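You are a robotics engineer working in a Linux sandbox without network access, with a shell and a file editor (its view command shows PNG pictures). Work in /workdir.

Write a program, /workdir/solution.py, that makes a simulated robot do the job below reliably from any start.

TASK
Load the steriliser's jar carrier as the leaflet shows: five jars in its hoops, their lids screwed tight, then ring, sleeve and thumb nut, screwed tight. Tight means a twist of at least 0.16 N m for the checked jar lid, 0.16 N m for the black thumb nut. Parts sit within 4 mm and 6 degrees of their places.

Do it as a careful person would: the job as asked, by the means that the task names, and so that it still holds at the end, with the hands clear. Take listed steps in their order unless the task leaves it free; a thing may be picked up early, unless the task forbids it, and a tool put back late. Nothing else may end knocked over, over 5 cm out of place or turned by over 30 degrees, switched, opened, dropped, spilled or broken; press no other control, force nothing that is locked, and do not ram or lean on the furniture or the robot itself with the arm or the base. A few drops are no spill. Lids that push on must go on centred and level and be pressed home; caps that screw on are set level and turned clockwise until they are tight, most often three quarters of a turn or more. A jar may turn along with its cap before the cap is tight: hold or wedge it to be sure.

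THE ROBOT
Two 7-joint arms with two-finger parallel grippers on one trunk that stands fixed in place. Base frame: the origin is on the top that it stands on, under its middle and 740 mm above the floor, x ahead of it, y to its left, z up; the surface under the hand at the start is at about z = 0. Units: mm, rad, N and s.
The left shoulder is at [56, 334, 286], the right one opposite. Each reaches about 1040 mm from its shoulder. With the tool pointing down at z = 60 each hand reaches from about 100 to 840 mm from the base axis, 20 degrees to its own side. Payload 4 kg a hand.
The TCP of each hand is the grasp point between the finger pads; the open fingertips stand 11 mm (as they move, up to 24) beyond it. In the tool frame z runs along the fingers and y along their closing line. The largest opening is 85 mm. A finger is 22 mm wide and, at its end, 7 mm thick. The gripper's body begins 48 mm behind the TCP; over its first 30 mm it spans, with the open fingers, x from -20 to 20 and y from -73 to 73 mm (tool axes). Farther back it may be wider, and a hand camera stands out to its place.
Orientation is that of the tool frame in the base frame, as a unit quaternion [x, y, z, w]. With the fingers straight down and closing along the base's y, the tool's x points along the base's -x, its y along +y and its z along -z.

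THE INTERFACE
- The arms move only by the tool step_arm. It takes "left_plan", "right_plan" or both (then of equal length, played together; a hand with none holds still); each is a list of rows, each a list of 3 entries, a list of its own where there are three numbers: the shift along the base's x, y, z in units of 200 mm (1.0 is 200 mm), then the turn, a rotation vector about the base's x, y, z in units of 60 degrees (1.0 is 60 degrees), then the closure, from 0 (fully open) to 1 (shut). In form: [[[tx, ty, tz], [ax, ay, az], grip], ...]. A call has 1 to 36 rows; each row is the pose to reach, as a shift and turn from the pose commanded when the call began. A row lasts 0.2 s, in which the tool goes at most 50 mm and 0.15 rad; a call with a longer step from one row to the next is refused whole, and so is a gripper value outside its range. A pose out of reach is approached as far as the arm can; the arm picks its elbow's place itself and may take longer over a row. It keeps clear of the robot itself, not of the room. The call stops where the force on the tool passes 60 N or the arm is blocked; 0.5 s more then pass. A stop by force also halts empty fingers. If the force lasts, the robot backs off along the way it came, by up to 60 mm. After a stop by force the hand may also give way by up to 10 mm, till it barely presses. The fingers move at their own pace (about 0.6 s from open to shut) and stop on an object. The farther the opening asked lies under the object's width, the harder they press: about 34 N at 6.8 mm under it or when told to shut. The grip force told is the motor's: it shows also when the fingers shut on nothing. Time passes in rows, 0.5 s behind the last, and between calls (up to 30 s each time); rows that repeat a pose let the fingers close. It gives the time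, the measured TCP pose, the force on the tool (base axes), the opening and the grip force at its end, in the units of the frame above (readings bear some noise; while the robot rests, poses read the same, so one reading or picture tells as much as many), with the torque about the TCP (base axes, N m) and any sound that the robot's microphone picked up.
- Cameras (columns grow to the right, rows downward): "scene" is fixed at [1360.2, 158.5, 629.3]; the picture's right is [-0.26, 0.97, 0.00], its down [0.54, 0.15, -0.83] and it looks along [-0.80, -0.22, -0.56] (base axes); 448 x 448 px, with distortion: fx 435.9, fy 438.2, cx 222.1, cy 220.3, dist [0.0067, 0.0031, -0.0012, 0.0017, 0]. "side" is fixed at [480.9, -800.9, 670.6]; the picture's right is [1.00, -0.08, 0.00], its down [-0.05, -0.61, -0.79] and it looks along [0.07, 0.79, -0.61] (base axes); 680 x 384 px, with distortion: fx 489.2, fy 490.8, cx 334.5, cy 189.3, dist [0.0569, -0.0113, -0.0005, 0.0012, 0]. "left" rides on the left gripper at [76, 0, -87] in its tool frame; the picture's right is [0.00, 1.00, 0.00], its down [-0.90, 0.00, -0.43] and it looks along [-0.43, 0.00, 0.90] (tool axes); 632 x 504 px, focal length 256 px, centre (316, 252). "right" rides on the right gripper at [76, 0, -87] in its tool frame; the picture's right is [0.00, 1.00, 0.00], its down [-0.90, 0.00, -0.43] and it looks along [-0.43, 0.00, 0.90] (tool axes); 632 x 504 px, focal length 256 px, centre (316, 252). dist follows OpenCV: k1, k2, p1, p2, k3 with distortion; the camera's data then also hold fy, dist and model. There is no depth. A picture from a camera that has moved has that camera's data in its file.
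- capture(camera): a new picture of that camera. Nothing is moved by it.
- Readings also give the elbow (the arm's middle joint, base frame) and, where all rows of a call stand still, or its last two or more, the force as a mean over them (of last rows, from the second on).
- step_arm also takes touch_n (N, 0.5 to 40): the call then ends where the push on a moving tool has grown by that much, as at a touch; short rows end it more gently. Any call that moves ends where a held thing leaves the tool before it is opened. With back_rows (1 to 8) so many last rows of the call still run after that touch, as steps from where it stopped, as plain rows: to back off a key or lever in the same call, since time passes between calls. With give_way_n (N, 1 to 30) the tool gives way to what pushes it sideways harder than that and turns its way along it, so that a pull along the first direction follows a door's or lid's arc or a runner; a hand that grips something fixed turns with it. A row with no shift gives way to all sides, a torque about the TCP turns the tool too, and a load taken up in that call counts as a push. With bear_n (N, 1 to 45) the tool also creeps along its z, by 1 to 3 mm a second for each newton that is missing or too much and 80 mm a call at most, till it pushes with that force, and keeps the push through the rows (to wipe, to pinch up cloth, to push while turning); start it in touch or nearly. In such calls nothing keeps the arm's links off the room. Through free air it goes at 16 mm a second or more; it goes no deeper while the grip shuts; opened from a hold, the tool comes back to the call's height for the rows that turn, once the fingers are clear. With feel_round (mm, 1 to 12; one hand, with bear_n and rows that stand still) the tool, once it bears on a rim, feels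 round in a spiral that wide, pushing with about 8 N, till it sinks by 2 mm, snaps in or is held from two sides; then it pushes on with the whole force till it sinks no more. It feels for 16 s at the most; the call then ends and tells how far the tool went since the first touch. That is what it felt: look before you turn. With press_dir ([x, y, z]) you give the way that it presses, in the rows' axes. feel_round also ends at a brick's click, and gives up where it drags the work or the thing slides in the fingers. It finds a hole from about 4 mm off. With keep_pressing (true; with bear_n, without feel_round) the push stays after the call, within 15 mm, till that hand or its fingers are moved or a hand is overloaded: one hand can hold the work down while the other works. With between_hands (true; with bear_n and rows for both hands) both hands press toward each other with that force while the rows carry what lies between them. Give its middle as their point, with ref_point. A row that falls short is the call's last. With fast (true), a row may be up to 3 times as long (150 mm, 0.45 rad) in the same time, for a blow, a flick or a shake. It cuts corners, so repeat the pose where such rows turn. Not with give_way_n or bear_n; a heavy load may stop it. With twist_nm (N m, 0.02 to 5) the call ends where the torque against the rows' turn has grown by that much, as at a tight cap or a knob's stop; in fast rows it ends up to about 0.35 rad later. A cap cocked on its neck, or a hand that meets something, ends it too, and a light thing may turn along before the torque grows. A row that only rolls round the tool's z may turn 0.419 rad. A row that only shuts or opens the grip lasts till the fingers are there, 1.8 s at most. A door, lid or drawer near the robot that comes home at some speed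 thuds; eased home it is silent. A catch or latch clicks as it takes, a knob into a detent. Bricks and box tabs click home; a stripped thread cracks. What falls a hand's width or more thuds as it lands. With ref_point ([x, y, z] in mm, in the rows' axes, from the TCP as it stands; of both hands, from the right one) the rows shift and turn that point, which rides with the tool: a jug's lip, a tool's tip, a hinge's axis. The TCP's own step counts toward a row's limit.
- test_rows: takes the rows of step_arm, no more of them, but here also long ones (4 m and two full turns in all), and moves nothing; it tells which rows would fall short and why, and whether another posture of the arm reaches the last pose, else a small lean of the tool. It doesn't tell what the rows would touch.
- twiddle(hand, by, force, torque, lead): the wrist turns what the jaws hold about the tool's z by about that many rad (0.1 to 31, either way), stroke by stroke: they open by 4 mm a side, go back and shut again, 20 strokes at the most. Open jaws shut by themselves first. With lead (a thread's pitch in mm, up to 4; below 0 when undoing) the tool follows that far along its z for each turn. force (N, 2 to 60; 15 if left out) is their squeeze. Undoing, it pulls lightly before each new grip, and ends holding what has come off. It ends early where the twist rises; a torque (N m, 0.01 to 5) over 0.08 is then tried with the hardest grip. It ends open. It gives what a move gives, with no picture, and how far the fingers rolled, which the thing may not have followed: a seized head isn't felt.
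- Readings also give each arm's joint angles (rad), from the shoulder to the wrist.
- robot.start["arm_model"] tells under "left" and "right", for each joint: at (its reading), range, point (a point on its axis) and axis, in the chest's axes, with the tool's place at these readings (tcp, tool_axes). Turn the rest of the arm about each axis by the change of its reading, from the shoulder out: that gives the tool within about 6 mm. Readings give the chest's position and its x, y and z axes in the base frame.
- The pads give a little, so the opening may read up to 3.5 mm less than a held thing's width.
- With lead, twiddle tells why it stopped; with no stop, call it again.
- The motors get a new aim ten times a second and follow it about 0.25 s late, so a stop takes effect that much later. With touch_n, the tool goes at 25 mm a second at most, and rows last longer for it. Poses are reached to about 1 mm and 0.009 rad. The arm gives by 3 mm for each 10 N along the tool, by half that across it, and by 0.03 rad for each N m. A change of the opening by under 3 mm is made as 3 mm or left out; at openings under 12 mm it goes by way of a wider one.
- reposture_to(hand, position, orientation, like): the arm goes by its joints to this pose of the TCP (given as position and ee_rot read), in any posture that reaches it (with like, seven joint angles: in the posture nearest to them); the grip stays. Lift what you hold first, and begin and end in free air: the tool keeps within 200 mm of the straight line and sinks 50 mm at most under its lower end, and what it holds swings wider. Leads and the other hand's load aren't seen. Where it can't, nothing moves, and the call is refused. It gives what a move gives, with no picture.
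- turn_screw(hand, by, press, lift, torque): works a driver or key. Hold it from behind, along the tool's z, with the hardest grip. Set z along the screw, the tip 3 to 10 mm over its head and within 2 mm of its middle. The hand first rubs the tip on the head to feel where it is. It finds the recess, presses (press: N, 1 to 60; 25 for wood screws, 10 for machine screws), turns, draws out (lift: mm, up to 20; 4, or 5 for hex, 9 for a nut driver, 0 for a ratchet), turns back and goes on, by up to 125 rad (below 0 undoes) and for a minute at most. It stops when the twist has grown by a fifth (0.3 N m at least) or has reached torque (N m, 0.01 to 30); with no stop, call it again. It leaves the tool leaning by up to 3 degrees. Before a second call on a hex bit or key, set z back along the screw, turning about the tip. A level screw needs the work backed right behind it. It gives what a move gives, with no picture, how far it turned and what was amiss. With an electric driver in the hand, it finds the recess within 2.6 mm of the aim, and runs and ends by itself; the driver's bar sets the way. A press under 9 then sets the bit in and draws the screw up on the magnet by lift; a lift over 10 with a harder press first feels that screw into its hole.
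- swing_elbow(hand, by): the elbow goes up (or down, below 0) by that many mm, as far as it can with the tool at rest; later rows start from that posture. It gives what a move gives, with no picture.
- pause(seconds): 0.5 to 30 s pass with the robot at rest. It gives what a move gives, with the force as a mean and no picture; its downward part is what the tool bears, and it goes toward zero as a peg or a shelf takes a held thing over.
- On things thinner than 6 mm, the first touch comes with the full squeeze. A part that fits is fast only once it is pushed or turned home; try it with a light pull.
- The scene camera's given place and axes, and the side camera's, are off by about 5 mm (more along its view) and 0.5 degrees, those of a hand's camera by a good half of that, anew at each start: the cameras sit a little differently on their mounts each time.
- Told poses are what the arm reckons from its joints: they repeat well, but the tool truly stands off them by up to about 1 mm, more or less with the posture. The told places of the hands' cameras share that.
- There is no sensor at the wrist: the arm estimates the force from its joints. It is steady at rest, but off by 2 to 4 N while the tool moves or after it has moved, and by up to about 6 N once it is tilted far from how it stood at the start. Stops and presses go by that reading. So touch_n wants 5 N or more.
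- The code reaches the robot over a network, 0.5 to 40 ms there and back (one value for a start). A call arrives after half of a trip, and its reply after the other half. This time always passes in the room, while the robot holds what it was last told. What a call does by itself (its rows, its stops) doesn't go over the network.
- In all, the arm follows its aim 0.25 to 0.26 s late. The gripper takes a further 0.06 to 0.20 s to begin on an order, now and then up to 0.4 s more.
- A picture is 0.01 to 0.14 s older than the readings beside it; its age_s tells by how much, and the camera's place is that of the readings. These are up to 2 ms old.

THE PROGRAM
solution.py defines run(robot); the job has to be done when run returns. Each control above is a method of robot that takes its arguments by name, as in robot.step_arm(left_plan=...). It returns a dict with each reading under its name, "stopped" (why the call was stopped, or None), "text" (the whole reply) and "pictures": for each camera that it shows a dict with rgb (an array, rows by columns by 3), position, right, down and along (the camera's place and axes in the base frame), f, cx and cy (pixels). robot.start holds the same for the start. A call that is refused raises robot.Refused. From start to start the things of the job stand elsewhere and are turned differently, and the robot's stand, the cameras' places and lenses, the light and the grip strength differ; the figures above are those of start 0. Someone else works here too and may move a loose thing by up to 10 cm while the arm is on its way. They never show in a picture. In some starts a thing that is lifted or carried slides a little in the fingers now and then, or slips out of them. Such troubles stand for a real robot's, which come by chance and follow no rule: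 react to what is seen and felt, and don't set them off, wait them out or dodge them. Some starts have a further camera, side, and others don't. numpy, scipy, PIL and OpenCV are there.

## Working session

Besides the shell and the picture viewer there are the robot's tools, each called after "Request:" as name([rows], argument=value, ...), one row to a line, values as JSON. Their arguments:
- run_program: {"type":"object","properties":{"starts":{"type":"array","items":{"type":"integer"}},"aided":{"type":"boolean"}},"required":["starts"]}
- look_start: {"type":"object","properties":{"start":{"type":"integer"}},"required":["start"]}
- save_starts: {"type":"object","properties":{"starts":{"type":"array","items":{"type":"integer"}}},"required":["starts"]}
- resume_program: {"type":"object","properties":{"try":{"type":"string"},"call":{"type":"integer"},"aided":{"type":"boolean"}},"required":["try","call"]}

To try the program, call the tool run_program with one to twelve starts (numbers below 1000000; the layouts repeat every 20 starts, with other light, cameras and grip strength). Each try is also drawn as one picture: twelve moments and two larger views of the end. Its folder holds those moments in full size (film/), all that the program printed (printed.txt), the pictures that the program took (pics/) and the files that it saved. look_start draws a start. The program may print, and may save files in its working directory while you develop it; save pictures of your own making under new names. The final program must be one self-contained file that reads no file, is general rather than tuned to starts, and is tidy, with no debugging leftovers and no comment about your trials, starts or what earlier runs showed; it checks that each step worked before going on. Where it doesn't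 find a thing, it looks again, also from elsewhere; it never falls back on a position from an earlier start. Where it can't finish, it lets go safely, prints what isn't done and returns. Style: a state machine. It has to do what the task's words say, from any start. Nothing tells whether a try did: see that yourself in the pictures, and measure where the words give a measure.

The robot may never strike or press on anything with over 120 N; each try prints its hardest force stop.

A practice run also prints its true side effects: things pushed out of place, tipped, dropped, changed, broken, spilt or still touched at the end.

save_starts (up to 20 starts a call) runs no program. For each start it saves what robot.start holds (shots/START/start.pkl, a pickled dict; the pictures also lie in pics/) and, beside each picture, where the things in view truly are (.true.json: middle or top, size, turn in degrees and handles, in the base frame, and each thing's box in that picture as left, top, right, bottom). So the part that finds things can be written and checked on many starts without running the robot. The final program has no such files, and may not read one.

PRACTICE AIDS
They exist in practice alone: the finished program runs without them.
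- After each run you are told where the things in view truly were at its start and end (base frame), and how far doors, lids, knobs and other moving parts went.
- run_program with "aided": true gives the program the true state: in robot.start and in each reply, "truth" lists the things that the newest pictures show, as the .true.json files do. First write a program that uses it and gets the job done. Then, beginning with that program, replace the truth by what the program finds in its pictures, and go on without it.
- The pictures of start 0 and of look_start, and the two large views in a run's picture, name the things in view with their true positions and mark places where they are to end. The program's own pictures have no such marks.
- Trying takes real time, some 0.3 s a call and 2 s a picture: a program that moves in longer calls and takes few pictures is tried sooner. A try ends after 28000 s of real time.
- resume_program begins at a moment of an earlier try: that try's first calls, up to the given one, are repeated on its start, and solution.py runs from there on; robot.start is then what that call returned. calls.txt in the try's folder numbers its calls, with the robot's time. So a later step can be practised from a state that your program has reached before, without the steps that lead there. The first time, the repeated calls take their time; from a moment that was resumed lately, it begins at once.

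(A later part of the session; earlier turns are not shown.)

Request:
run_program(starts=[200,201,202,203,204,205,206,207,208,209,210,211])

```text
start 200: the program ran to its end; ended at 943 s after 527 calls; force stops 0; side effects: none; picture: runs/034_start200/film.png
truly, at the start (base frame, mm): jar carrier middle [463.0, -10.0, 92.0], turned 45.0 degrees; small rillettes jar middle [308.0, -126.0, 45.0], turned 91.0 degrees; small rillettes jar middle [258.0, -248.0, 45.0], turned -28.0 degrees; small rillettes jar middle [488.0, -219.0, 45.0], turned 45.0 degrees; small rillettes jar middle [329.0, -309.0, 45.0], turned -168.0 degrees; small rillettes jar middle [357.0, -207.0, 45.0], turned 15.0 degrees; clamping ring middle [567.0, 197.0, 23.0], turned 42.0 degrees; wooden sleeve middle [865.0, 90.0, 20.0], turned 64.0 degrees; checked jar lid middle [555.0, -159.0, 17.0], turned 45.0 degrees; checked jar lid middle [631.0, -111.0, 17.0], turned -144.0 degrees; checked jar lid middle [685.0, 77.0, 17.0], turned -48.0 degrees; checked jar lid middle [761.0, -11.0, 15.0], turned -89.0 degrees; checked jar lid middle [787.0, 316.0, 5.0], turned -33.0 degrees; black thumb nut middle [705.0, 252.0, 11.0], turned -80.0 degrees; jar board middle [488.0, -35.0, 13.0], turned 45.0 degrees; leaflet middle [275.0, 186.0, 133.0], turned 42.0 degrees
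truly, at the end (base frame, mm): jar carrier middle [464.0, -10.0, 92.0], turned 45.0 degrees; small rillettes jar middle [418.0, 37.0, 53.0], turned -20.0 degrees; small rillettes jar middle [475.0, -75.0, 53.0], turned 142.0 degrees; small rillettes jar middle [495.0, 48.0, 53.0], turned -98.0 degrees; small rillettes jar middle [529.0, -19.0, 53.0], turned 117.0 degrees; small rillettes jar middle [405.0, -39.0, 53.0], turned -48.0 degrees; clamping ring middle [567.0, 197.0, 23.0], turned 42.0 degrees; wooden sleeve middle [865.0, 90.0, 20.0], turned 64.0 degrees; checked jar lid middle [405.0, -39.0, 83.0], turned 47.0 degrees; checked jar lid middle [391.0, -96.0, 23.0], turned 161.0 degrees; checked jar lid middle [418.0, 37.0, 83.0], turned 96.0 degrees; checked jar lid middle [495.0, 48.0, 83.0], turned -2.0 degrees; checked jar lid middle [475.0, -75.0, 83.0], turned 52.0 degrees; black thumb nut middle [705.0, 253.0, 11.0], turned -79.0 degrees; cheese mill middle [178.0, 723.0, 245.0], turned -135.0 degrees; nutcracker lever middle [324.0, 829.0, 286.0], turned to 0.0 degrees (shut 0.0, open 77.0)
truly, parts that move: nutcracker lever turns from 0 (shut) to 77 (open) degrees: 0 at the start, 0 to 0 on the way, 0 at the end
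screw_lid: the right fingers did not close on the lid
Not done: 1 lid not fitted, 1 ring not fitted, 1 sleeve not fitted, 1 nut not fitted, lid not tight, lid not tight, lid not tight, lid not tight

start 201: the program ran to its end; ended at 1426 s after 770 calls; force stops 0; side effects: none; picture: runs/034_start201/film.png
truly, at the start (base frame, mm): jar carrier middle [534.0, 60.0, 92.0], turned 45.0 degrees; small rillettes jar middle [383.0, -266.0, 45.0], turned 58.0 degrees; small rillettes jar middle [639.0, -74.0, 45.0], turned 135.0 degrees; small rillettes jar middle [583.0, -131.0, 45.0], turned -54.0 degrees; small rillettes jar middle [335.0, -170.0, 45.0], turned 143.0 degrees; small rillettes jar middle [467.0, -120.0, 45.0], turned 45.0 degrees; clamping ring middle [704.0, 181.0, 23.0], turned 45.0 degrees; wooden sleeve middle [923.0, 128.0, 9.0], turned -119.0 degrees; checked jar lid middle [366.0, -83.0, 17.0], turned -168.0 degrees; checked jar lid middle [686.0, -28.0, 17.0], turned 45.0 degrees; checked jar lid middle [762.0, 24.0, 17.0], turned 141.0 degrees; checked jar lid middle [856.0, 80.0, 14.0], turned 140.0 degrees; checked jar lid middle [752.0, 425.0, 5.0], turned -11.0 degrees; black thumb nut middle [857.0, 294.0, 9.0], turned -96.0 degrees; leaflet middle [308.0, 216.0, 133.0], turned 50.0 degrees; jar board middle [559.0, 36.0, 13.0], turned 45.0 degrees
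truly, at the end (base frame, mm): jar carrier middle [534.0, 61.0, 92.0], turned 45.0 degrees; small rillettes jar middle [600.0, 51.0, 53.0], turned -44.0 degrees; small rillettes jar middle [487.0, 107.0, 53.0], turned -60.0 degrees; small rillettes jar middle [564.0, 120.0, 53.0], turned -146.0 degrees; small rillettes jar middle [546.0, -5.0, 53.0], turned -15.0 degrees; small rillettes jar middle [476.0, 31.0, 53.0], turned 21.0 degrees; clamping ring middle [534.0, 61.0, 99.0], turned 45.0 degrees; wooden sleeve middle [534.0, 60.0, 130.0], turned 85.0 degrees; checked jar lid middle [487.0, 107.0, 83.0], turned -83.0 degrees; checked jar lid middle [476.0, 31.0, 83.0], turned 10.0 degrees; checked jar lid middle [546.0, -5.0, 83.0], turned -126.0 degrees; checked jar lid middle [600.0, 51.0, 83.0], turned -178.0 degrees; checked jar lid middle [564.0, 120.0, 83.0], turned -23.0 degrees; black thumb nut middle [534.0, 61.0, 160.0], turned -94.0 degrees; cheese mill middle [249.0, 794.0, 245.0], turned -135.0 degrees; spinner lid middle [-5.0, 627.0, 243.0], turned to -0.0 degrees (shut 0.0, open 95.0)
truly, parts that move: spinner lid turns from 0 (shut) to 95 (open) degrees: -0 at the start, -0 to -0 on the way, -0 at the end
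insert: the lid has shifted in the fingers
insert: the lid has shifted in the fingers
The carrier is loaded. Twists in N m: lid 0.50, lid 0.50, lid 0.50, lid 0.50, lid 0.50, nut 0.25

start 202: the program ran to its end; ended at 1322 s after 693 calls; force stops 0; side effects: none; picture: runs/034_start202/film.png
truly, at the start (base frame, mm): jar carrier middle [497.0, -46.0, 92.0], turned 91.0 degrees; small rillettes jar middle [501.0, -232.0, 45.0], turned -100.0 degrees; small rillettes jar middle [698.0, -251.0, 45.0], turned -104.0 degrees; small rillettes jar middle [687.0, -343.0, 45.0], turned -146.0 degrees; small rillettes jar middle [541.0, -355.0, 45.0], turned -153.0 degrees; small rillettes jar middle [672.0, -166.0, 45.0], turned -97.0 degrees; clamping ring middle [527.0, 161.0, 23.0], turned 91.0 degrees; wooden sleeve middle [451.0, 264.0, 32.0], turned -75.0 degrees; checked jar lid middle [650.0, -72.0, 17.0], turned -16.0 degrees; checked jar lid middle [665.0, 3.0, 17.0], turned 91.0 degrees; checked jar lid middle [664.0, 88.0, 17.0], turned 91.0 degrees; checked jar lid middle [662.0, 173.0, 17.0], turned 91.0 degrees; checked jar lid middle [685.0, 346.0, 5.0], turned 111.0 degrees; black thumb nut middle [614.0, 359.0, 9.0], turned 176.0 degrees; jar board middle [532.0, -45.0, 13.0], turned 91.0 degrees; leaflet middle [211.0, 17.0, 133.0], turned 82.0 degrees
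truly, at the end (base frame, mm): jar carrier middle [496.0, -46.0, 92.0], turned 91.0 degrees; small rillettes jar middle [430.0, -46.0, 53.0], turned -148.0 degrees; small rillettes jar middle [477.0, -110.0, 53.0], turned -145.0 degrees; small rillettes jar middle [552.0, -84.0, 53.0], turned 156.0 degrees; small rillettes jar middle [548.0, -5.0, 53.0], turned -164.0 degrees; small rillettes jar middle [475.0, 16.0, 53.0], turned 178.0 degrees; clamping ring middle [497.0, -44.0, 99.0], turned 91.0 degrees; wooden sleeve middle [497.0, -45.0, 130.0], turned -104.0 degrees; checked jar lid middle [430.0, -46.0, 83.0], turned 117.0 degrees; checked jar lid middle [475.0, 16.0, 83.0], turned 59.0 degrees; checked jar lid middle [548.0, -5.0, 83.0], turned 150.0 degrees; checked jar lid middle [477.0, -110.0, 83.0], turned 47.0 degrees; checked jar lid middle [552.0, -84.0, 83.0], turned -163.0 degrees; black thumb nut middle [496.0, -46.0, 160.0], turned 150.0 degrees
carry: the right hand did not get where it was sent (stopped in row 9 (right hand): the held thing left the tool; the commanded pose is now the measured one)
insert: the lid has shifted in the fingers
The carrier is loaded. Twists in N m: lid 0.50, lid 0.48, lid 0.50, lid 0.50, lid 0.53, nut 0.25

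start 203: the program ran to its end; ended at 1542 s after 808 calls; force stops 0; side effects: none; picture: runs/034_start203/film.png
truly, at the start (base frame, mm): jar carrier middle [502.0, 23.0, 92.0], turned 44.0 degrees; small rillettes jar middle [412.0, -325.0, 45.0], turned -163.0 degrees; small rillettes jar middle [456.0, -231.0, 45.0], turned 47.0 degrees; small rillettes jar middle [524.0, -186.0, 45.0], turned 44.0 degrees; small rillettes jar middle [339.0, -238.0, 45.0], turned 98.0 degrees; small rillettes jar middle [408.0, -130.0, 45.0], turned -45.0 degrees; clamping ring middle [640.0, 185.0, 23.0], turned 40.0 degrees; wooden sleeve middle [731.0, 328.0, 20.0], turned 69.0 degrees; checked jar lid middle [592.0, -127.0, 17.0], turned 44.0 degrees; checked jar lid middle [678.0, -84.0, 17.0], turned -43.0 degrees; checked jar lid middle [714.0, -8.0, 17.0], turned 44.0 degrees; checked jar lid middle [751.0, 75.0, 17.0], turned -10.0 degrees; checked jar lid middle [826.0, 137.0, 17.0], turned 77.0 degrees; black thumb nut middle [857.0, 235.0, 9.0], turned 121.0 degrees; leaflet middle [324.0, 233.0, 133.0], turned 40.0 degrees; jar board middle [527.0, -2.0, 13.0], turned 44.0 degrees
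truly, at the end (base frame, mm): jar carrier middle [503.0, 23.0, 92.0], turned 44.0 degrees; small rillettes jar middle [568.0, 11.0, 53.0], turned -171.0 degrees; small rillettes jar middle [535.0, 81.0, 53.0], turned 46.0 degrees; small rillettes jar middle [513.0, -42.0, 53.0], turned -26.0 degrees; small rillettes jar middle [445.0, -6.0, 53.0], turned 61.0 degrees; small rillettes jar middle [458.0, 71.0, 53.0], turned -154.0 degrees; clamping ring middle [504.0, 23.0, 99.0], turned 43.0 degrees; wooden sleeve middle [503.0, 23.0, 130.0], turned 69.0 degrees; checked jar lid middle [445.0, -6.0, 83.0], turned 91.0 degrees; checked jar lid middle [513.0, -42.0, 83.0], turned 110.0 degrees; checked jar lid middle [458.0, 71.0, 83.0], turned 165.0 degrees; checked jar lid middle [535.0, 81.0, 83.0], turned 123.0 degrees; checked jar lid middle [568.0, 11.0, 83.0], turned -178.0 degrees; black thumb nut middle [503.0, 23.0, 160.0], turned 135.0 degrees; cheese mill crank middle [214.0, 769.0, 280.0], turned to -0.0 degrees (shut 0.0, open 360.0); cheese mill middle [214.0, 759.0, 245.0], turned -135.0 degrees
truly, parts that move: cheese mill crank turns from 0 (shut) to 360 (open) degrees: -0 at the start, -0 to -0 on the way, -0 at the end
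carry: the right hand did not get where it was sent (stopped in row 6 (right hand): the held thing left the tool; the commanded pose is now the measured one)
carry: the right hand did not get where it was sent (stopped in row 9 (right hand): the held thing left the tool; the commanded pose is now the measured one)
hold_jar: reposture_to was refused: it found no way there; nothing moved
carry: the left hand did not get where it was sent (stopped in row 8 (left hand): the held thing left the tool; the commanded pose is now the measured one)
The carrier is loaded. Twists in N m: lid 0.50, lid 0.50, lid 0.50, lid 0.50, lid 0.50, nut 0.25

start 204: the program ran to its end; ended at 927 s after 484 calls; force stops 0; side effects: none; picture: runs/034_start204/film.png
truly, at the start (base frame, mm): jar carrier middle [463.0, -10.0, 92.0], turned 45.0 degrees; small rillettes jar middle [331.0, -325.0, 45.0], turned 69.0 degrees; small rillettes jar middle [413.0, -284.0, 45.0], turned -54.0 degrees; small rillettes jar middle [489.0, -201.0, 45.0], turned 34.0 degrees; small rillettes jar middle [274.0, -228.0, 45.0], turned -51.0 degrees; small rillettes jar middle [281.0, -128.0, 45.0], turned 136.0 degrees; clamping ring middle [633.0, 110.0, 23.0], turned 45.0 degrees; wooden sleeve middle [779.0, 207.0, 20.0], turned 64.0 degrees; checked jar lid middle [555.0, -159.0, 17.0], turned 45.0 degrees; checked jar lid middle [615.0, -99.0, 17.0], turned 45.0 degrees; checked jar lid middle [681.0, -65.0, 17.0], turned -122.0 degrees; checked jar lid middle [752.0, 9.0, 17.0], turned -33.0 degrees; checked jar lid middle [680.0, 308.0, 5.0], turned 138.0 degrees; black thumb nut middle [795.0, 96.0, 21.0], turned 130.0 degrees; leaflet middle [242.0, 193.0, 133.0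], turned 44.0 degrees; jar board middle [488.0, -35.0, 13.0], turned 45.0 degrees
truly, at the end (base frame, mm): jar carrier middle [388.0, -24.0, 92.0], turned 45.0 degrees; small rillettes jar middle [455.0, -34.0, 53.0], turned 34.0 degrees; small rillettes jar middle [330.0, -53.0, 53.0], turned -104.0 degrees; small rillettes jar middle [420.0, 34.0, 53.0], turned -94.0 degrees; small rillettes jar middle [399.0, -88.0, 53.0], turned -53.0 degrees; small rillettes jar middle [343.0, 24.0, 53.0], turned 116.0 degrees; clamping ring middle [634.0, 110.0, 23.0], turned 45.0 degrees; wooden sleeve middle [779.0, 207.0, 20.0], turned 64.0 degrees; checked jar lid middle [330.0, -53.0, 83.0], turned 117.0 degrees; checked jar lid middle [399.0, -88.0, 83.0], turned 47.0 degrees; checked jar lid middle [455.0, -34.0, 83.0], turned 3.0 degrees; checked jar lid middle [420.0, 34.0, 83.0], turned 37.0 degrees; checked jar lid middle [681.0, 298.0, 5.0], turned -173.0 degrees; black thumb nut middle [795.0, 96.0, 21.0], turned 130.0 degrees; cheese mill presser middle [194.0, 725.0, 352.0], slid to -0.0 (shut 0.0, open 38.0); cheese mill lid middle [179.0, 740.0, 383.0], turned to -0.0 degrees (shut 0.0, open 100.0)
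truly, parts that move: cheese mill presser slides from 0 (shut) to 38 (open) mm: -0 at the start, -0 to -0 on the way, -0 at the end; cheese mill lid turns from 0 (shut) to 100 (open) degrees: -0 at the start, -0 to -0 on the way, -0 at the end
survey: the carrier is no longer where it was
insert: the lid is not seen in the fingers
Not done: 1 lid not fitted, 1 ring not fitted, 1 sleeve not fitted, 1 nut not fitted, lid not tight, lid not tight, lid not tight, lid not tight

start 205: the program ran to its end; ended at 1195 s after 622 calls; force stops 0; side effects: none; picture: runs/034_start205/film.png
truly, at the start (base frame, mm): jar carrier middle [431.0, -47.0, 92.0], turned 46.0 degrees; small rillettes jar middle [314.0, -392.0, 45.0], turned 50.0 degrees; small rillettes jar middle [398.0, -316.0, 45.0], turned 46.0 degrees; small rillettes jar middle [356.0, -232.0, 45.0], turned 24.0 degrees; small rillettes jar middle [253.0, -162.0, 45.0], turned -73.0 degrees; small rillettes jar middle [246.0, -332.0, 45.0], turned 107.0 degrees; clamping ring middle [600.0, 75.0, 23.0], turned 46.0 degrees; wooden sleeve middle [677.0, 218.0, 20.0], turned 78.0 degrees; checked jar lid middle [554.0, -203.0, 17.0], turned 125.0 degrees; checked jar lid middle [584.0, -134.0, 17.0], turned 46.0 degrees; checked jar lid middle [643.0, -73.0, 17.0], turned 46.0 degrees; checked jar lid middle [703.0, -13.0, 17.0], turned 46.0 degrees; checked jar lid middle [762.0, 48.0, 17.0], turned 46.0 degrees; black thumb nut middle [819.0, 110.0, 9.0], turned 12.0 degrees; leaflet middle [247.0, 192.0, 133.0], turned 52.0 degrees; jar board middle [456.0, -72.0, 13.0], turned 46.0 degrees
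truly, at the end (base frame, mm): jar carrier middle [431.0, -46.0, 92.0], turned 45.0 degrees; small rillettes jar middle [498.0, -55.0, 53.0], turned 10.0 degrees; small rillettes jar middle [373.0, -76.0, 53.0], turned -112.0 degrees; small rillettes jar middle [384.0, 1.0, 53.0], turned -10.0 degrees; small rillettes jar middle [460.0, 14.0, 53.0], turned -140.0 degrees; small rillettes jar middle [443.0, -111.0, 53.0], turned 22.0 degrees; clamping ring middle [432.0, -46.0, 99.0], turned 44.0 degrees; wooden sleeve middle [431.0, -47.0, 130.0], turned 53.0 degrees; checked jar lid middle [443.0, -111.0, 83.0], turned 112.0 degrees; checked jar lid middle [373.0, -76.0, 83.0], turned 62.0 degrees; checked jar lid middle [384.0, 1.0, 83.0], turned 80.0 degrees; checked jar lid middle [498.0, -55.0, 83.0], turned -132.0 degrees; checked jar lid middle [460.0, 14.0, 83.0], turned 93.0 degrees; black thumb nut middle [431.0, -46.0, 160.0], turned -1.0 degrees; cheese mill middle [143.0, 688.0, 245.0], turned -135.0 degrees; cheese dish middle [81.0, 626.0, 140.0], turned -135.0 degrees
The carrier is loaded. Twists in N m: lid 0.50, lid 0.50, lid 0.50, lid 0.50, lid 0.50, nut 0.25

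start 206: the program ran to its end; ended at 1179 s after 612 calls; force stops 0; side effects: none; picture: runs/034_start206/film.png
truly, at the start (base frame, mm): jar carrier middle [485.0, -130.0, 92.0], turned 90.0 degrees; small rillettes jar middle [676.0, -428.0, 45.0], turned -108.0 degrees; small rillettes jar middle [650.0, -345.0, 45.0], turned 90.0 degrees; small rillettes jar middle [650.0, -260.0, 45.0], turned 90.0 degrees; small rillettes jar middle [571.0, -453.0, 45.0], turned 121.0 degrees; small rillettes jar middle [565.0, -305.0, 45.0], turned 90.0 degrees; clamping ring middle [505.0, 102.0, 23.0], turned 92.0 degrees; wooden sleeve middle [669.0, 261.0, 20.0], turned -5.0 degrees; checked jar lid middle [669.0, -187.0, 17.0], turned 9.0 degrees; checked jar lid middle [480.0, -310.0, 17.0], turned 21.0 degrees; checked jar lid middle [655.0, 0.0, 17.0], turned 90.0 degrees; checked jar lid middle [655.0, 85.0, 17.0], turned 90.0 degrees; checked jar lid middle [562.0, 231.0, 13.0], turned -179.0 degrees; black thumb nut middle [492.0, 247.0, 9.0], turned -13.0 degrees; jar board middle [520.0, -130.0, 13.0], turned 90.0 degrees; leaflet middle [185.0, -43.0, 133.0], turned 94.0 degrees
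truly, at the end (base frame, mm): jar carrier middle [485.0, -130.0, 92.0], turned 90.0 degrees; small rillettes jar middle [540.0, -169.0, 53.0], turned 114.0 degrees; small rillettes jar middle [466.0, -192.0, 53.0], turned -39.0 degrees; small rillettes jar middle [463.0, -68.0, 53.0], turned 4.0 degrees; small rillettes jar middle [539.0, -90.0, 53.0], turned 78.0 degrees; small rillettes jar middle [419.0, -129.0, 53.0], turned 23.0 degrees; clamping ring middle [486.0, -129.0, 99.0], turned 89.0 degrees; wooden sleeve middle [485.0, -130.0, 130.0], turned -38.0 degrees; checked jar lid middle [466.0, -192.0, 83.0], turned 54.0 degrees; checked jar lid middle [419.0, -129.0, 83.0], turned -170.0 degrees; checked jar lid middle [463.0, -68.0, 83.0], turned 178.0 degrees; checked jar lid middle [539.0, -90.0, 83.0], turned 147.0 degrees; checked jar lid middle [540.0, -169.0, 83.0], turned -98.0 degrees; black thumb nut middle [485.0, -130.0, 160.0], turned -12.0 degrees
The carrier is loaded. Twists in N m: lid 0.55, lid 0.50, lid 0.50, lid 0.50, lid 0.50, nut 0.25

start 207: the program ran to its end; ended at 1301 s after 689 calls; force stops 0; side effects: none; picture: runs/034_start207/film.png
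truly, at the start (base frame, mm): jar carrier middle [463.0, -10.0, 92.0], turned 45.0 degrees; small rillettes jar middle [343.0, -364.0, 45.0], turned 73.0 degrees; small rillettes jar middle [267.0, -211.0, 45.0], turned 147.0 degrees; small rillettes jar middle [505.0, -215.0, 45.0], turned -145.0 degrees; small rillettes jar middle [312.0, -135.0, 45.0], turned -13.0 degrees; small rillettes jar middle [412.0, -249.0, 45.0], turned -69.0 degrees; clamping ring middle [633.0, 110.0, 23.0], turned 45.0 degrees; wooden sleeve middle [761.0, 223.0, 20.0], turned -63.0 degrees; checked jar lid middle [555.0, -159.0, 17.0], turned 45.0 degrees; checked jar lid middle [615.0, -99.0, 17.0], turned 45.0 degrees; checked jar lid middle [675.0, -39.0, 17.0], turned 45.0 degrees; checked jar lid middle [528.0, 168.0, 17.0], turned -132.0 degrees; checked jar lid middle [668.0, 248.0, 17.0], turned -156.0 degrees; black thumb nut middle [813.0, 169.0, 9.0], turned 6.0 degrees; leaflet middle [266.0, 196.0, 133.0], turned 44.0 degrees; jar board middle [488.0, -35.0, 13.0], turned 45.0 degrees
truly, at the end (base frame, mm): jar carrier middle [463.0, -10.0, 92.0], turned 45.0 degrees; small rillettes jar middle [529.0, -19.0, 53.0], turned -69.0 degrees; small rillettes jar middle [475.0, -75.0, 53.0], turned 19.0 degrees; small rillettes jar middle [492.0, 49.0, 53.0], turned 70.0 degrees; small rillettes jar middle [417.0, 35.0, 53.0], turned -124.0 degrees; small rillettes jar middle [404.0, -39.0, 53.0], turned -107.0 degrees; clamping ring middle [464.0, -9.0, 99.0], turned 45.0 degrees; wooden sleeve middle [463.0, -10.0, 130.0], turned -62.0 degrees; checked jar lid middle [404.0, -39.0, 83.0], turned 31.0 degrees; checked jar lid middle [475.0, -75.0, 83.0], turned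 81.0 degrees; checked jar lid middle [529.0, -19.0, 83.0], turned -178.0 degrees; checked jar lid middle [417.0, 35.0, 83.0], turned -158.0 degrees; checked jar lid middle [492.0, 49.0, 83.0], turned -97.0 degrees; black thumb nut middle [463.0, -10.0, 160.0], turned 23.0 degrees; cheese dish middle [116.0, 661.0, 140.0], turned -135.0 degrees
insert: the lid has shifted in the fingers
The carrier is loaded. Twists in N m: lid 0.50, lid 0.50, lid 0.50, lid 0.50, lid 0.50, nut 0.25

start 208: the program ran to its end; ended at 1345 s after 729 calls; force stops 0; side effects: none; picture: runs/034_start208/film.png
truly, at the start (base frame, mm): jar carrier middle [463.0, -10.0, 92.0], turned 45.0 degrees; small rillettes jar middle [245.0, -208.0, 45.0], turned 86.0 degrees; small rillettes jar middle [287.0, -395.0, 27.0], turned -49.0 degrees; small rillettes jar middle [526.0, -233.0, 45.0], turned -131.0 degrees; small rillettes jar middle [270.0, -303.0, 45.0], turned -120.0 degrees; small rillettes jar middle [397.0, -229.0, 45.0], turned -108.0 degrees; clamping ring middle [633.0, 110.0, 23.0], turned 45.0 degrees; wooden sleeve middle [764.0, 256.0, 20.0], turned 96.0 degrees; checked jar lid middle [319.0, -112.0, 17.0], turned -50.0 degrees; checked jar lid middle [615.0, -99.0, 17.0], turned 45.0 degrees; checked jar lid middle [698.0, -50.0, 17.0], turned 36.0 degrees; checked jar lid middle [792.0, 58.0, 17.0], turned -144.0 degrees; checked jar lid middle [821.0, 143.0, 13.0], turned 65.0 degrees; black thumb nut middle [686.0, 245.0, 21.0], turned -14.0 degrees; leaflet middle [323.0, 213.0, 133.0], turned 45.0 degrees; jar board middle [488.0, -35.0, 13.0], turned 45.0 degrees
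truly, at the end (base frame, mm): jar carrier middle [463.0, -10.0, 92.0], turned 45.0 degrees; small rillettes jar middle [404.0, -39.0, 53.0], turned 64.0 degrees; small rillettes jar middle [474.0, -76.0, 53.0], turned 32.0 degrees; small rillettes jar middle [493.0, 50.0, 53.0], turned -143.0 degrees; small rillettes jar middle [529.0, -20.0, 53.0], turned 137.0 degrees; small rillettes jar middle [416.0, 38.0, 53.0], turned -146.0 degrees; clamping ring middle [463.0, -10.0, 99.0], turned 45.0 degrees; wooden sleeve middle [463.0, -10.0, 130.0], turned 96.0 degrees; checked jar lid middle [474.0, -76.0, 83.0], turned -176.0 degrees; checked jar lid middle [404.0, -39.0, 83.0], turned 33.0 degrees; checked jar lid middle [416.0, 38.0, 83.0], turned 172.0 degrees; checked jar lid middle [529.0, -20.0, 83.0], turned 2.0 degrees; checked jar lid middle [493.0, 50.0, 83.0], turned -28.0 degrees; black thumb nut middle [463.0, -10.0, 160.0], turned -43.0 degrees; cheese mill crank middle [178.0, 733.0, 280.0], turned to -0.0 degrees (shut 0.0, open 360.0); cheese mill middle [178.0, 723.0, 245.0], turned -135.0 degrees
truly, parts that move: cheese mill crank turns from 0 (shut) to 360 (open) degrees: -0 at the start, -0 to -0 on the way, -0 at the end
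carry: the left hand did not get where it was sent (stopped in row 6 (left hand): the held thing left the tool; the commanded pose is now the measured one)
The carrier is loaded. Twists in N m: lid 0.50, lid 0.50, lid 0.50, lid 0.50, lid 0.50, nut 0.25

start 209: the program ran to its end; ended at 1294 s after 711 calls; force stops 0; side effects: none; picture: runs/034_start209/film.png
truly, at the start (base frame, mm): jar carrier middle [506.0, -103.0, 92.0], turned 135.0 degrees; small rillettes jar middle [602.0, -262.0, 45.0], turned 121.0 degrees; small rillettes jar middle [735.0, -173.0, 45.0], turned 48.0 degrees; small rillettes jar middle [796.0, -119.0, 45.0], turned 42.0 degrees; small rillettes jar middle [770.0, -285.0, 45.0], turned -99.0 degrees; small rillettes jar middle [837.0, -195.0, 45.0], turned 89.0 degrees; clamping ring middle [305.0, 64.0, 23.0], turned -131.0 degrees; wooden sleeve middle [250.0, 166.0, 20.0], turned -157.0 degrees; checked jar lid middle [654.0, -11.0, 17.0], turned 135.0 degrees; checked jar lid middle [617.0, 64.0, 17.0], turned 126.0 degrees; checked jar lid middle [567.0, 136.0, 15.0], turned 163.0 degrees; checked jar lid middle [474.0, 170.0, 17.0], turned 135.0 degrees; checked jar lid middle [414.0, 230.0, 17.0], turned 135.0 degrees; black thumb nut middle [354.0, 289.0, 9.0], turned 57.0 degrees; leaflet middle [281.0, -245.0, 133.0], turned 135.0 degrees; jar board middle [530.0, -78.0, 13.0], turned 135.0 degrees
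truly, at the end (base frame, mm): jar carrier middle [506.0, -102.0, 92.0], turned 135.0 degrees; small rillettes jar middle [459.0, -149.0, 53.0], turned -6.0 degrees; small rillettes jar middle [447.0, -71.0, 53.0], turned -79.0 degrees; small rillettes jar middle [537.0, -162.0, 53.0], turned -96.0 degrees; small rillettes jar middle [516.0, -38.0, 53.0], turned 117.0 degrees; small rillettes jar middle [571.0, -91.0, 53.0], turned 2.0 degrees; clamping ring middle [506.0, -103.0, 99.0], turned -154.0 degrees; wooden sleeve middle [506.0, -102.0, 130.0], turned -157.0 degrees; checked jar lid middle [459.0, -149.0, 83.0], turned -178.0 degrees; checked jar lid middle [447.0, -71.0, 83.0], turned -125.0 degrees; checked jar lid middle [537.0, -162.0, 83.0], turned 126.0 degrees; checked jar lid middle [516.0, -38.0, 83.0], turned -93.0 degrees; checked jar lid middle [571.0, -91.0, 83.0], turned 133.0 degrees; black thumb nut middle [506.0, -102.0, 160.0], turned 59.0 degrees; spinner crank middle [-26.0, -674.0, 282.0], turned to -0.0 degrees (shut 0.0, open 360.0); leaflet middle [281.0, -245.0, 133.0], turned 135.0 degrees
truly, parts that move: spinner crank turns from 0 (shut) to 360 (open) degrees: -0 at the start, -0 to -0 on the way, -0 at the end
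fetch: the jar is no longer where it was
The carrier is loaded. Twists in N m: lid 0.50, lid 0.50, lid 0.50, lid 0.50, lid 0.50, nut 0.25

start 210: the program ran to its end; ended at 1308 s after 700 calls; force stops 0; side effects: none; picture: runs/034_start210/film.png
truly, at the start (base frame, mm): jar carrier middle [463.0, -11.0, 92.0], turned 45.0 degrees; small rillettes jar middle [394.0, -363.0, 45.0], turned 107.0 degrees; small rillettes jar middle [359.0, -269.0, 45.0], turned 112.0 degrees; small rillettes jar middle [214.0, -329.0, 27.0], turned -44.0 degrees; small rillettes jar middle [294.0, -139.0, 45.0], turned -79.0 degrees; small rillettes jar middle [514.0, -226.0, 45.0], turned 141.0 degrees; clamping ring middle [611.0, 148.0, 23.0], turned -48.0 degrees; wooden sleeve middle [753.0, 236.0, 9.0], turned -46.0 degrees; checked jar lid middle [555.0, -159.0, 17.0], turned 45.0 degrees; checked jar lid middle [615.0, -99.0, 17.0], turned 45.0 degrees; checked jar lid middle [712.0, -62.0, 15.0], turned -47.0 degrees; checked jar lid middle [762.0, 28.0, 17.0], turned 178.0 degrees; checked jar lid middle [839.0, 245.0, 5.0], turned 90.0 degrees; black thumb nut middle [675.0, 261.0, 21.0], turned 63.0 degrees; nutcracker lever middle [324.0, 829.0, 286.0], turned to 0.0 degrees (shut 0.0, open 77.0); cheese mill middle [179.0, 723.0, 245.0], turned -135.0 degrees
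truly, at the end (base frame, mm): jar carrier middle [464.0, -10.0, 92.0], turned 45.0 degrees; small rillettes jar middle [530.0, -19.0, 53.0], turned -36.0 degrees; small rillettes jar middle [405.0, -38.0, 53.0], turned 61.0 degrees; small rillettes jar middle [475.0, -75.0, 53.0], turned -4.0 degrees; small rillettes jar middle [417.0, 38.0, 53.0], turned 175.0 degrees; small rillettes jar middle [493.0, 50.0, 53.0], turned -2.0 degrees; clamping ring middle [464.0, -11.0, 99.0], turned -27.0 degrees; wooden sleeve middle [464.0, -10.0, 130.0], turned 34.0 degrees; checked jar lid middle [405.0, -38.0, 83.0], turned 64.0 degrees; checked jar lid middle [475.0, -75.0, 83.0], turned 109.0 degrees; checked jar lid middle [417.0, 38.0, 83.0], turned 21.0 degrees; checked jar lid middle [530.0, -19.0, 83.0], turned -16.0 degrees; checked jar lid middle [493.0, 50.0, 83.0], turned -118.0 degrees; black thumb nut middle [464.0, -10.0, 160.0], turned 65.0 degrees; cheese mill presser middle [194.0, 725.0, 352.0], slid to -0.0 (shut 0.0, open 38.0); cheese mill lid middle [179.0, 740.0, 383.0], turned to -0.0 degrees (shut 0.0, open 100.0)
truly, parts that move: nutcracker lever turns from 0 (shut) to 77 (open) degrees: 0 at the start, 0 to 0 on the way, 0 at the end; cheese mill presser slides from 0 (shut) to 38 (open) mm: -0 at the start, -0 to -0 on the way, -0 at the end; cheese mill lid turns from 0 (shut) to 100 (open) degrees: -0 at the start, -0 to -0 on the way, -0 at the end
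The carrier is loaded. Twists in N m: lid 0.50, lid 0.50, lid 0.50, lid 0.50, lid 0.50, nut 0.25

start 211: the program ran to its end; ended at 1361 s after 709 calls; force stops 0; side effects: none; picture: runs/034_start211/film.png
truly, at the start (base frame, mm): jar carrier middle [463.0, -10.0, 92.0], turned 45.0 degrees; small rillettes jar middle [318.0, -216.0, 45.0], turned 142.0 degrees; small rillettes jar middle [250.0, -264.0, 45.0], turned 92.0 degrees; small rillettes jar middle [488.0, -219.0, 45.0], turned 45.0 degrees; small rillettes jar middle [291.0, -131.0, 45.0], turned 130.0 degrees; small rillettes jar middle [410.0, -294.0, 45.0], turned 120.0 degrees; clamping ring middle [633.0, 110.0, 23.0], turned 45.0 degrees; wooden sleeve middle [745.0, 246.0, 20.0], turned 137.0 degrees; checked jar lid middle [555.0, -159.0, 17.0], turned 45.0 degrees; checked jar lid middle [615.0, -99.0, 17.0], turned 45.0 degrees; checked jar lid middle [736.0, -42.0, 14.0], turned 147.0 degrees; checked jar lid middle [780.0, 32.0, 17.0], turned 135.0 degrees; checked jar lid middle [716.0, 315.0, 5.0], turned 135.0 degrees; black thumb nut middle [817.0, 140.0, 11.0], turned 85.0 degrees; leaflet middle [252.0, 195.0, 133.0], turned 43.0 degrees; jar board middle [488.0, -35.0, 13.0], turned 45.0 degrees
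truly, at the end (base frame, mm): jar carrier middle [464.0, -10.0, 92.0], turned 45.0 degrees; small rillettes jar middle [495.0, 48.0, 53.0], turned 33.0 degrees; small rillettes jar middle [530.0, -20.0, 53.0], turned -4.0 degrees; small rillettes jar middle [406.0, -40.0, 53.0], turned -52.0 degrees; small rillettes jar middle [417.0, 35.0, 53.0], turned 18.0 degrees; small rillettes jar middle [475.0, -75.0, 53.0], turned -8.0 degrees; clamping ring middle [464.0, -10.0, 99.0], turned 44.0 degrees; wooden sleeve middle [464.0, -11.0, 130.0], turned 135.0 degrees; checked jar lid middle [406.0, -40.0, 83.0], turned -163.0 degrees; checked jar lid middle [475.0, -75.0, 83.0], turned 107.0 degrees; checked jar lid middle [530.0, -20.0, 83.0], turned -107.0 degrees; checked jar lid middle [495.0, 48.0, 83.0], turned 73.0 degrees; checked jar lid middle [417.0, 35.0, 83.0], turned -132.0 degrees; black thumb nut middle [464.0, -10.0, 160.0], turned 100.0 degrees; cheese mill middle [178.0, 723.0, 245.0], turned -135.0 degrees; cheese dish middle [116.0, 661.0, 140.0], turned -135.0 degrees
carry: the right hand did not get where it was sent (stopped in row 25 (right hand): the held thing left the tool; the commanded pose is now the measured one)
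The carrier is loaded. Twists in N m: lid 0.50, lid 0.50, lid 0.34, lid 0.50, lid 0.50, nut 0.25
```

View /workdir/runs/034_start200/film.png

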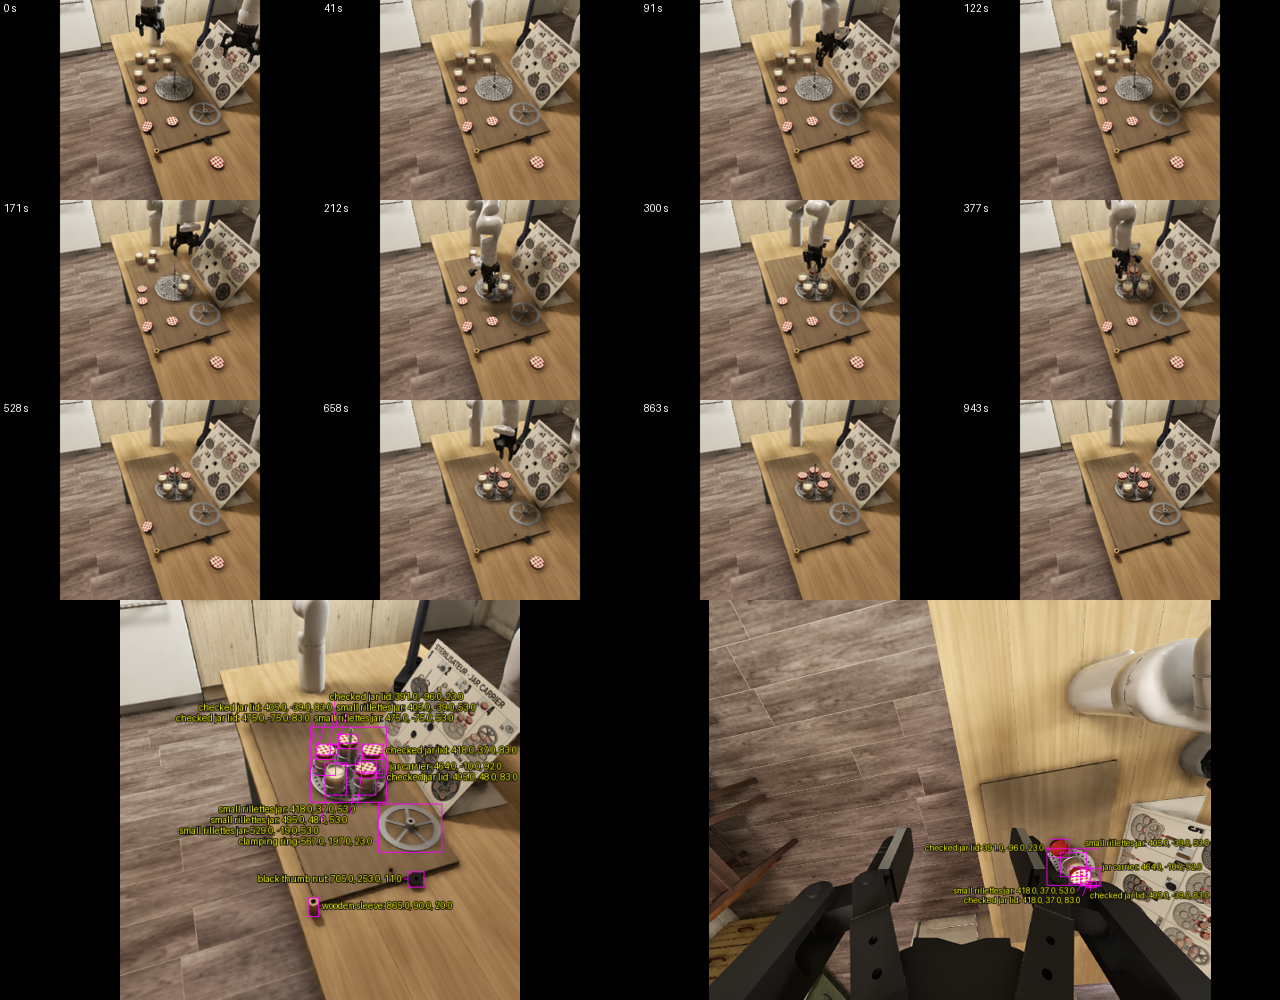

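```bash
cd /workdir; for d in 200 204; do ls runs/034_start$d/pics | grep png | tr '\n' ' ' | sed 's/.png//g; s/_right/r/g; s/_left/l/g' | cut -c1-900; echo; done; sed -n 330,440p runs/034_start200/calls.txt | awk '{printf "%s:%s:%s ", $1,$2,substr($4,1,4)}'
```

```text
000l 000r 000_scene 000_side 007r 010r 012r 017l 020l 024l 027l 030l 033l 037r 040r 043r 046r 048r 053r 055r 059r 062r 070r 072r 075r 077r 082r 085r 093r 095r 098r 100r 105r 107r 115r 117r 120r 122r 127r 129r 137r 139r 143r 145r 156r 158r 162r 164r 172r 174r 181r 183r 187r 189r 223r 225r 232r 234r 238r 240r 245r 251r 253r 269r 271r 273r 276r 278r 281l 283l 286l 288l 290l 294l 296l 301l 303l 334l 336l 340l 342l 345l 349r 351r 353r 355r 357r 362r 364r 375l 377l 381l 383l 387l 389l 394l 399l 401l 436l 438l 441l 443l 445l 448r 451r 453r 455r 457r 462l 464l 475l 477l 481l 483l 487l 489l 519l 521l 523l 525l 527l 531r 533r 535r 537r 539r 541r 543r 545r 549l 551l 553l 555l 557l 559l 561l 563l 567r 569r 571r 573r 575r 

000l 000r 000_scene 000_side 007r 010r 012r 017l 020l 024l 027l 030l 033l 035l 037l 040l 043l 045l 049r 052r 054r 056r 059r 061r 066l 068l 071l 075r 077r 082r 084r 088r 090r 098r 100r 105r 107r 111r 113r 121r 123r 126r 128r 133r 135r 143r 145r 148r 150r 154r 157r 164r 166r 170r 172r 183r 185r 189r 191r 199r 201r 207r 209r 214r 216r 221r 226r 228r 266r 268r 275r 277r 281r 283r 313r 316r 320r 322r 326r 328r 360r 362r 366l 368l 372l 374l 379l 381l 387l 389l 391l 394l 398l 401r 403r 405r 408r 410r 415l 417l 430r 432r 436r 438r 470r 472r 476r 478r 480r 483l 485l 487l 489l 491l 494l 496l 498l 501r 503r 505r 507r 509r 513r 515r 517r 520l 522l 524l 526l 528l 

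330:577.7:step 331:581.1:repo 332:583.9:repo 333:588.0:repo 334:588.0:capt 335:589.0:step 336:589.0:capt 337:591.4:step 338:593.5:repo 339:593.5:capt 340:594.5:step 341:594.6:capt 342:595.6:step 343:597.2:step 344:598.5:step 345:598.5:capt 346:601.1:step 347:601.2:capt 348:602.2:step 349:603.8:step 350:605.9:step 351:606.7:repo 352:606.7:capt 353:608.3:step 354:609.2:step 355:610.7:repo 356:612.9:repo 357:612.9:capt 358:613.9:step 359:613.9:capt 360:615.4:step 361:616.8:repo 362:618.2:repo 363:619.5:step 364:620.6:step 365:621.3:step 366:623.6:step 367:625.2:step 368:625.9:step 369:627.2:step 370:629.1:step 371:629.8:step 372:632.5:step 373:634.0:step 374:634.8:step 375:636.2:step 376:637.3:step 377:638.1:step 378:640.4:step 379:642.1:step 380:642.8:step 381:644.4:step 382:645.5:step 383:646.2:step 384:648.5:step 385:650.1:step 386:650.8:step 387:652.1:step 388:653.7:step 389:654.4:step 390:655.9:repo 391:657.5:repo 392:657.5:capt 393:658.5:step 394:658.5:capt 395:659.8:repo 396:662.9:repo 397:662.9:capt 398:671.0:repo 399:671.0:capt 400:673.0:repo 401:673.0:capt 402:676.5:repo 403:684.1:repo 404:684.2:capt 405:693.9:repo 406:693.9:capt 407:697.8:repo 408:697.8:capt 409:702.7:repo 410:702.8:capt 411:703.7:step 412:703.7:capt 413:713.4:repo 414:715.8:repo 415:717.1:step 416:720.5:repo 417:720.5:capt 418:721.5:step 419:721.6:capt 420:722.6:step 421:724.1:step 422:725.4:step 423:728.8:step 424:730.0:step 425:731.2:step 426:732.1:step 427:734.3:repo 428:735.9:repo 429:735.9:capt 430:737.0:step 431:737.0:capt 432:738.6:step 433:741.6:repo 434:742.9:repo 435:742.9:capt 436:743.9:step 437:743.9:capt 438:745.0:step 439:746.5:step 440:748.0:step 
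```

```bash
cd /workdir; sed -n 212,262p runs/034_start200/calls.txt | awk '{printf "%s:%s:%s ", $1,$2,substr($4,1,4)}'; cat > dev/sheet.py <<'E'
import sys
from PIL import Image,ImageDraw
d=sys.argv[1]; names=sys.argv[2:]; ims=[]
for n in names:
    n,_,c=n.partition(':')
    im=Image.open('/workdir/runs/%s/pics/%s_%s.png'%(d,n[:-1].zfill(3),'left' if n[-1]=='l' else 'right')).convert('RGB')
    if c: x,y,w=map(int,c.split(',')); im=im.crop((x-w//2,y-int(w*.4),x+w//2,y+int(w*.4)))
    im=im.resize((500,400),Image.LANCZOS); ImageDraw.Draw(im).text((4,4),n,fill=(255,255,0)); ims.append(im)
k=min(3,len(ims)); S=Image.new('RGB',(500*k,400*((len(ims)+k-1)//k)))
for i,im in enumerate(ims): S.paste(im,(i%k*500,i//k*400))
S.save('/workdir/v/t.png')
E
python3 dev/sheet.py 034_start200 240r 245r:316,270,300 251r:316,270,300 253r:316,270,300 269r 271r
```

```text
212:355.0:repo 213:355.1:capt 214:356.4:step 215:357.4:step 216:358.6:repo 217:359.6:repo 218:359.6:capt 219:360.5:step 220:360.6:capt 221:361.9:step 222:364.2:repo 223:365.6:repo 224:366.8:step 225:372.5:step 226:373.2:step 227:375.5:step 228:377.5:step 229:378.2:step 230:379.7:step 231:381.2:step 232:382.5:step 233:383.4:step 234:385.2:repo 235:385.2:capt 236:386.9:step 237:386.9:capt 238:393.6:repo 239:393.6:capt 240:402.2:repo 241:402.2:capt 242:405.3:repo 243:405.3:capt 244:409.2:repo 245:415.1:repo 246:415.2:capt 247:423.3:repo 248:423.4:capt 249:425.6:repo 250:425.6:capt 251:430.5:repo 252:430.5:capt 253:431.6:step 254:431.6:capt 255:440.5:step 256:443.3:repo 257:444.6:repo 258:444.6:capt 259:445.8:step 260:445.8:capt 261:446.9:step 262:448.4:step 
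```

View /workdir/v/t.png

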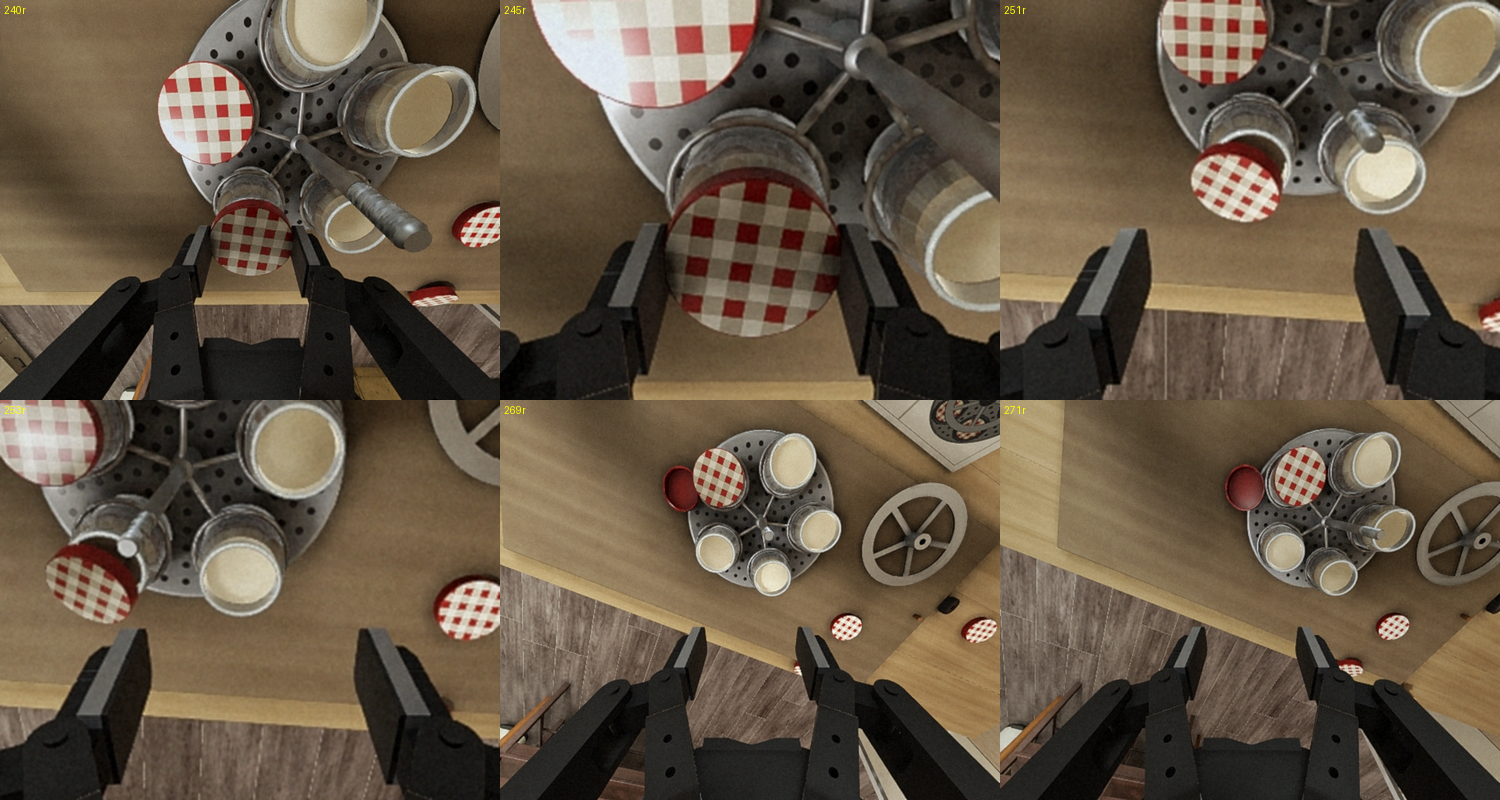

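```bash
cd /workdir; cat > dev/map.py <<'E'
import sys,os,re
d='/workdir/runs/'+sys.argv[1]
P=sorted((f for f in os.listdir(d+'/pics') if f.endswith('.png') and not f.startswith('000')),key=lambda f:int(f.split('_')[0]))
C=[l.split() for l in open(d+'/calls.txt')]; k=0; out=[]
for c in C:
    t=c[3][:4]
    if t=='capt': t='['+P[k].split('_')[0]+P[k].split('_')[1][0]+']'; k+=1
    if int(sys.argv[2])<=int(c[0])<=int(sys.argv[3]): out.append('%s:%s:%s'%(c[0],c[1],t))
print(' '.join(out))
E
python3 dev/map.py 034_start200 200 240; python3 dev/map.py 034_start204 325 484 | sed 's/[0-9]*:[0-9.]*:step/s/g; s/[0-9]*:[0-9.]*:repo/r/g'
```

```text
200:341.5:[232r] 201:342.5:step 202:342.5:[234r] 203:343.4:step 204:345.0:step 205:346.1:step 206:346.1:[238r] 207:349.5:step 208:349.5:[240r] 209:350.6:step 210:352.2:step 211:354.3:step 212:355.0:repo 213:355.1:[245r] 214:356.4:step 215:357.4:step 216:358.6:repo 217:359.6:repo 218:359.6:[251r] 219:360.5:step 220:360.6:[253r] 221:361.9:step 222:364.2:repo 223:365.6:repo 224:366.8:step 225:372.5:step 226:373.2:step 227:375.5:step 228:377.5:step 229:378.2:step 230:379.7:step 231:381.2:step 232:382.5:step 233:383.4:step 234:385.2:repo 235:385.2:[269r] 236:386.9:step 237:386.9:[271r] 238:393.6:repo 239:393.6:[273r] 240:402.2:repo
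r r r 328:577.6:[366l] s 330:578.6:[368l] s r r 334:587.6:[372l] s 336:588.6:[374l] s s s 340:592.8:[379l] s 342:597.2:[381l] s s s s r 348:609.0:[387l] s 350:610.0:[389l] r 352:615.3:[391l] r r 355:623.4:[394l] r r 358:640.0:[398l] r r 361:650.3:[401r] r 363:657.8:[403r] r 365:660.0:[405r] r 367:665.8:[408r] s 369:666.8:[410r] r s r r 374:690.9:[415l] s 376:692.1:[417l] s s s s s s s r r s r 388:718.5:[430r] s 390:719.5:[432r] s s s 394:724.0:[436r] s 396:727.5:[438r] s s s s s s s s s s s s s s s s s s s s s s s s s s s r r r 427:771.0:[470r] s 429:771.9:[472r] r r 432:780.3:[476r] r 434:788.0:[478r] r 436:791.2:[480r] r r 439:799.5:[483l] r 441:805.0:[485l] r 443:807.0:[487l] r 445:812.4:[489l] s 447:813.4:[491l] r 449:828.1:[494l] r 451:834.8:[496l] r 453:837.1:[498l] r r 456:846.7:[501r] r 458:854.1:[503r] r 460:856.1:[505r] r 462:861.0:[507r] s 464:862.0:[509r] r r 467:876.4:[513r] r 469:882.8:[515r] r 471:884.9:[517r] r r 474:893.5:[520l] r 476:900.9:[522l] r 478:904.0:[524l] r 480:909.0:[526l] s 482:910.0:[528l] r r
```

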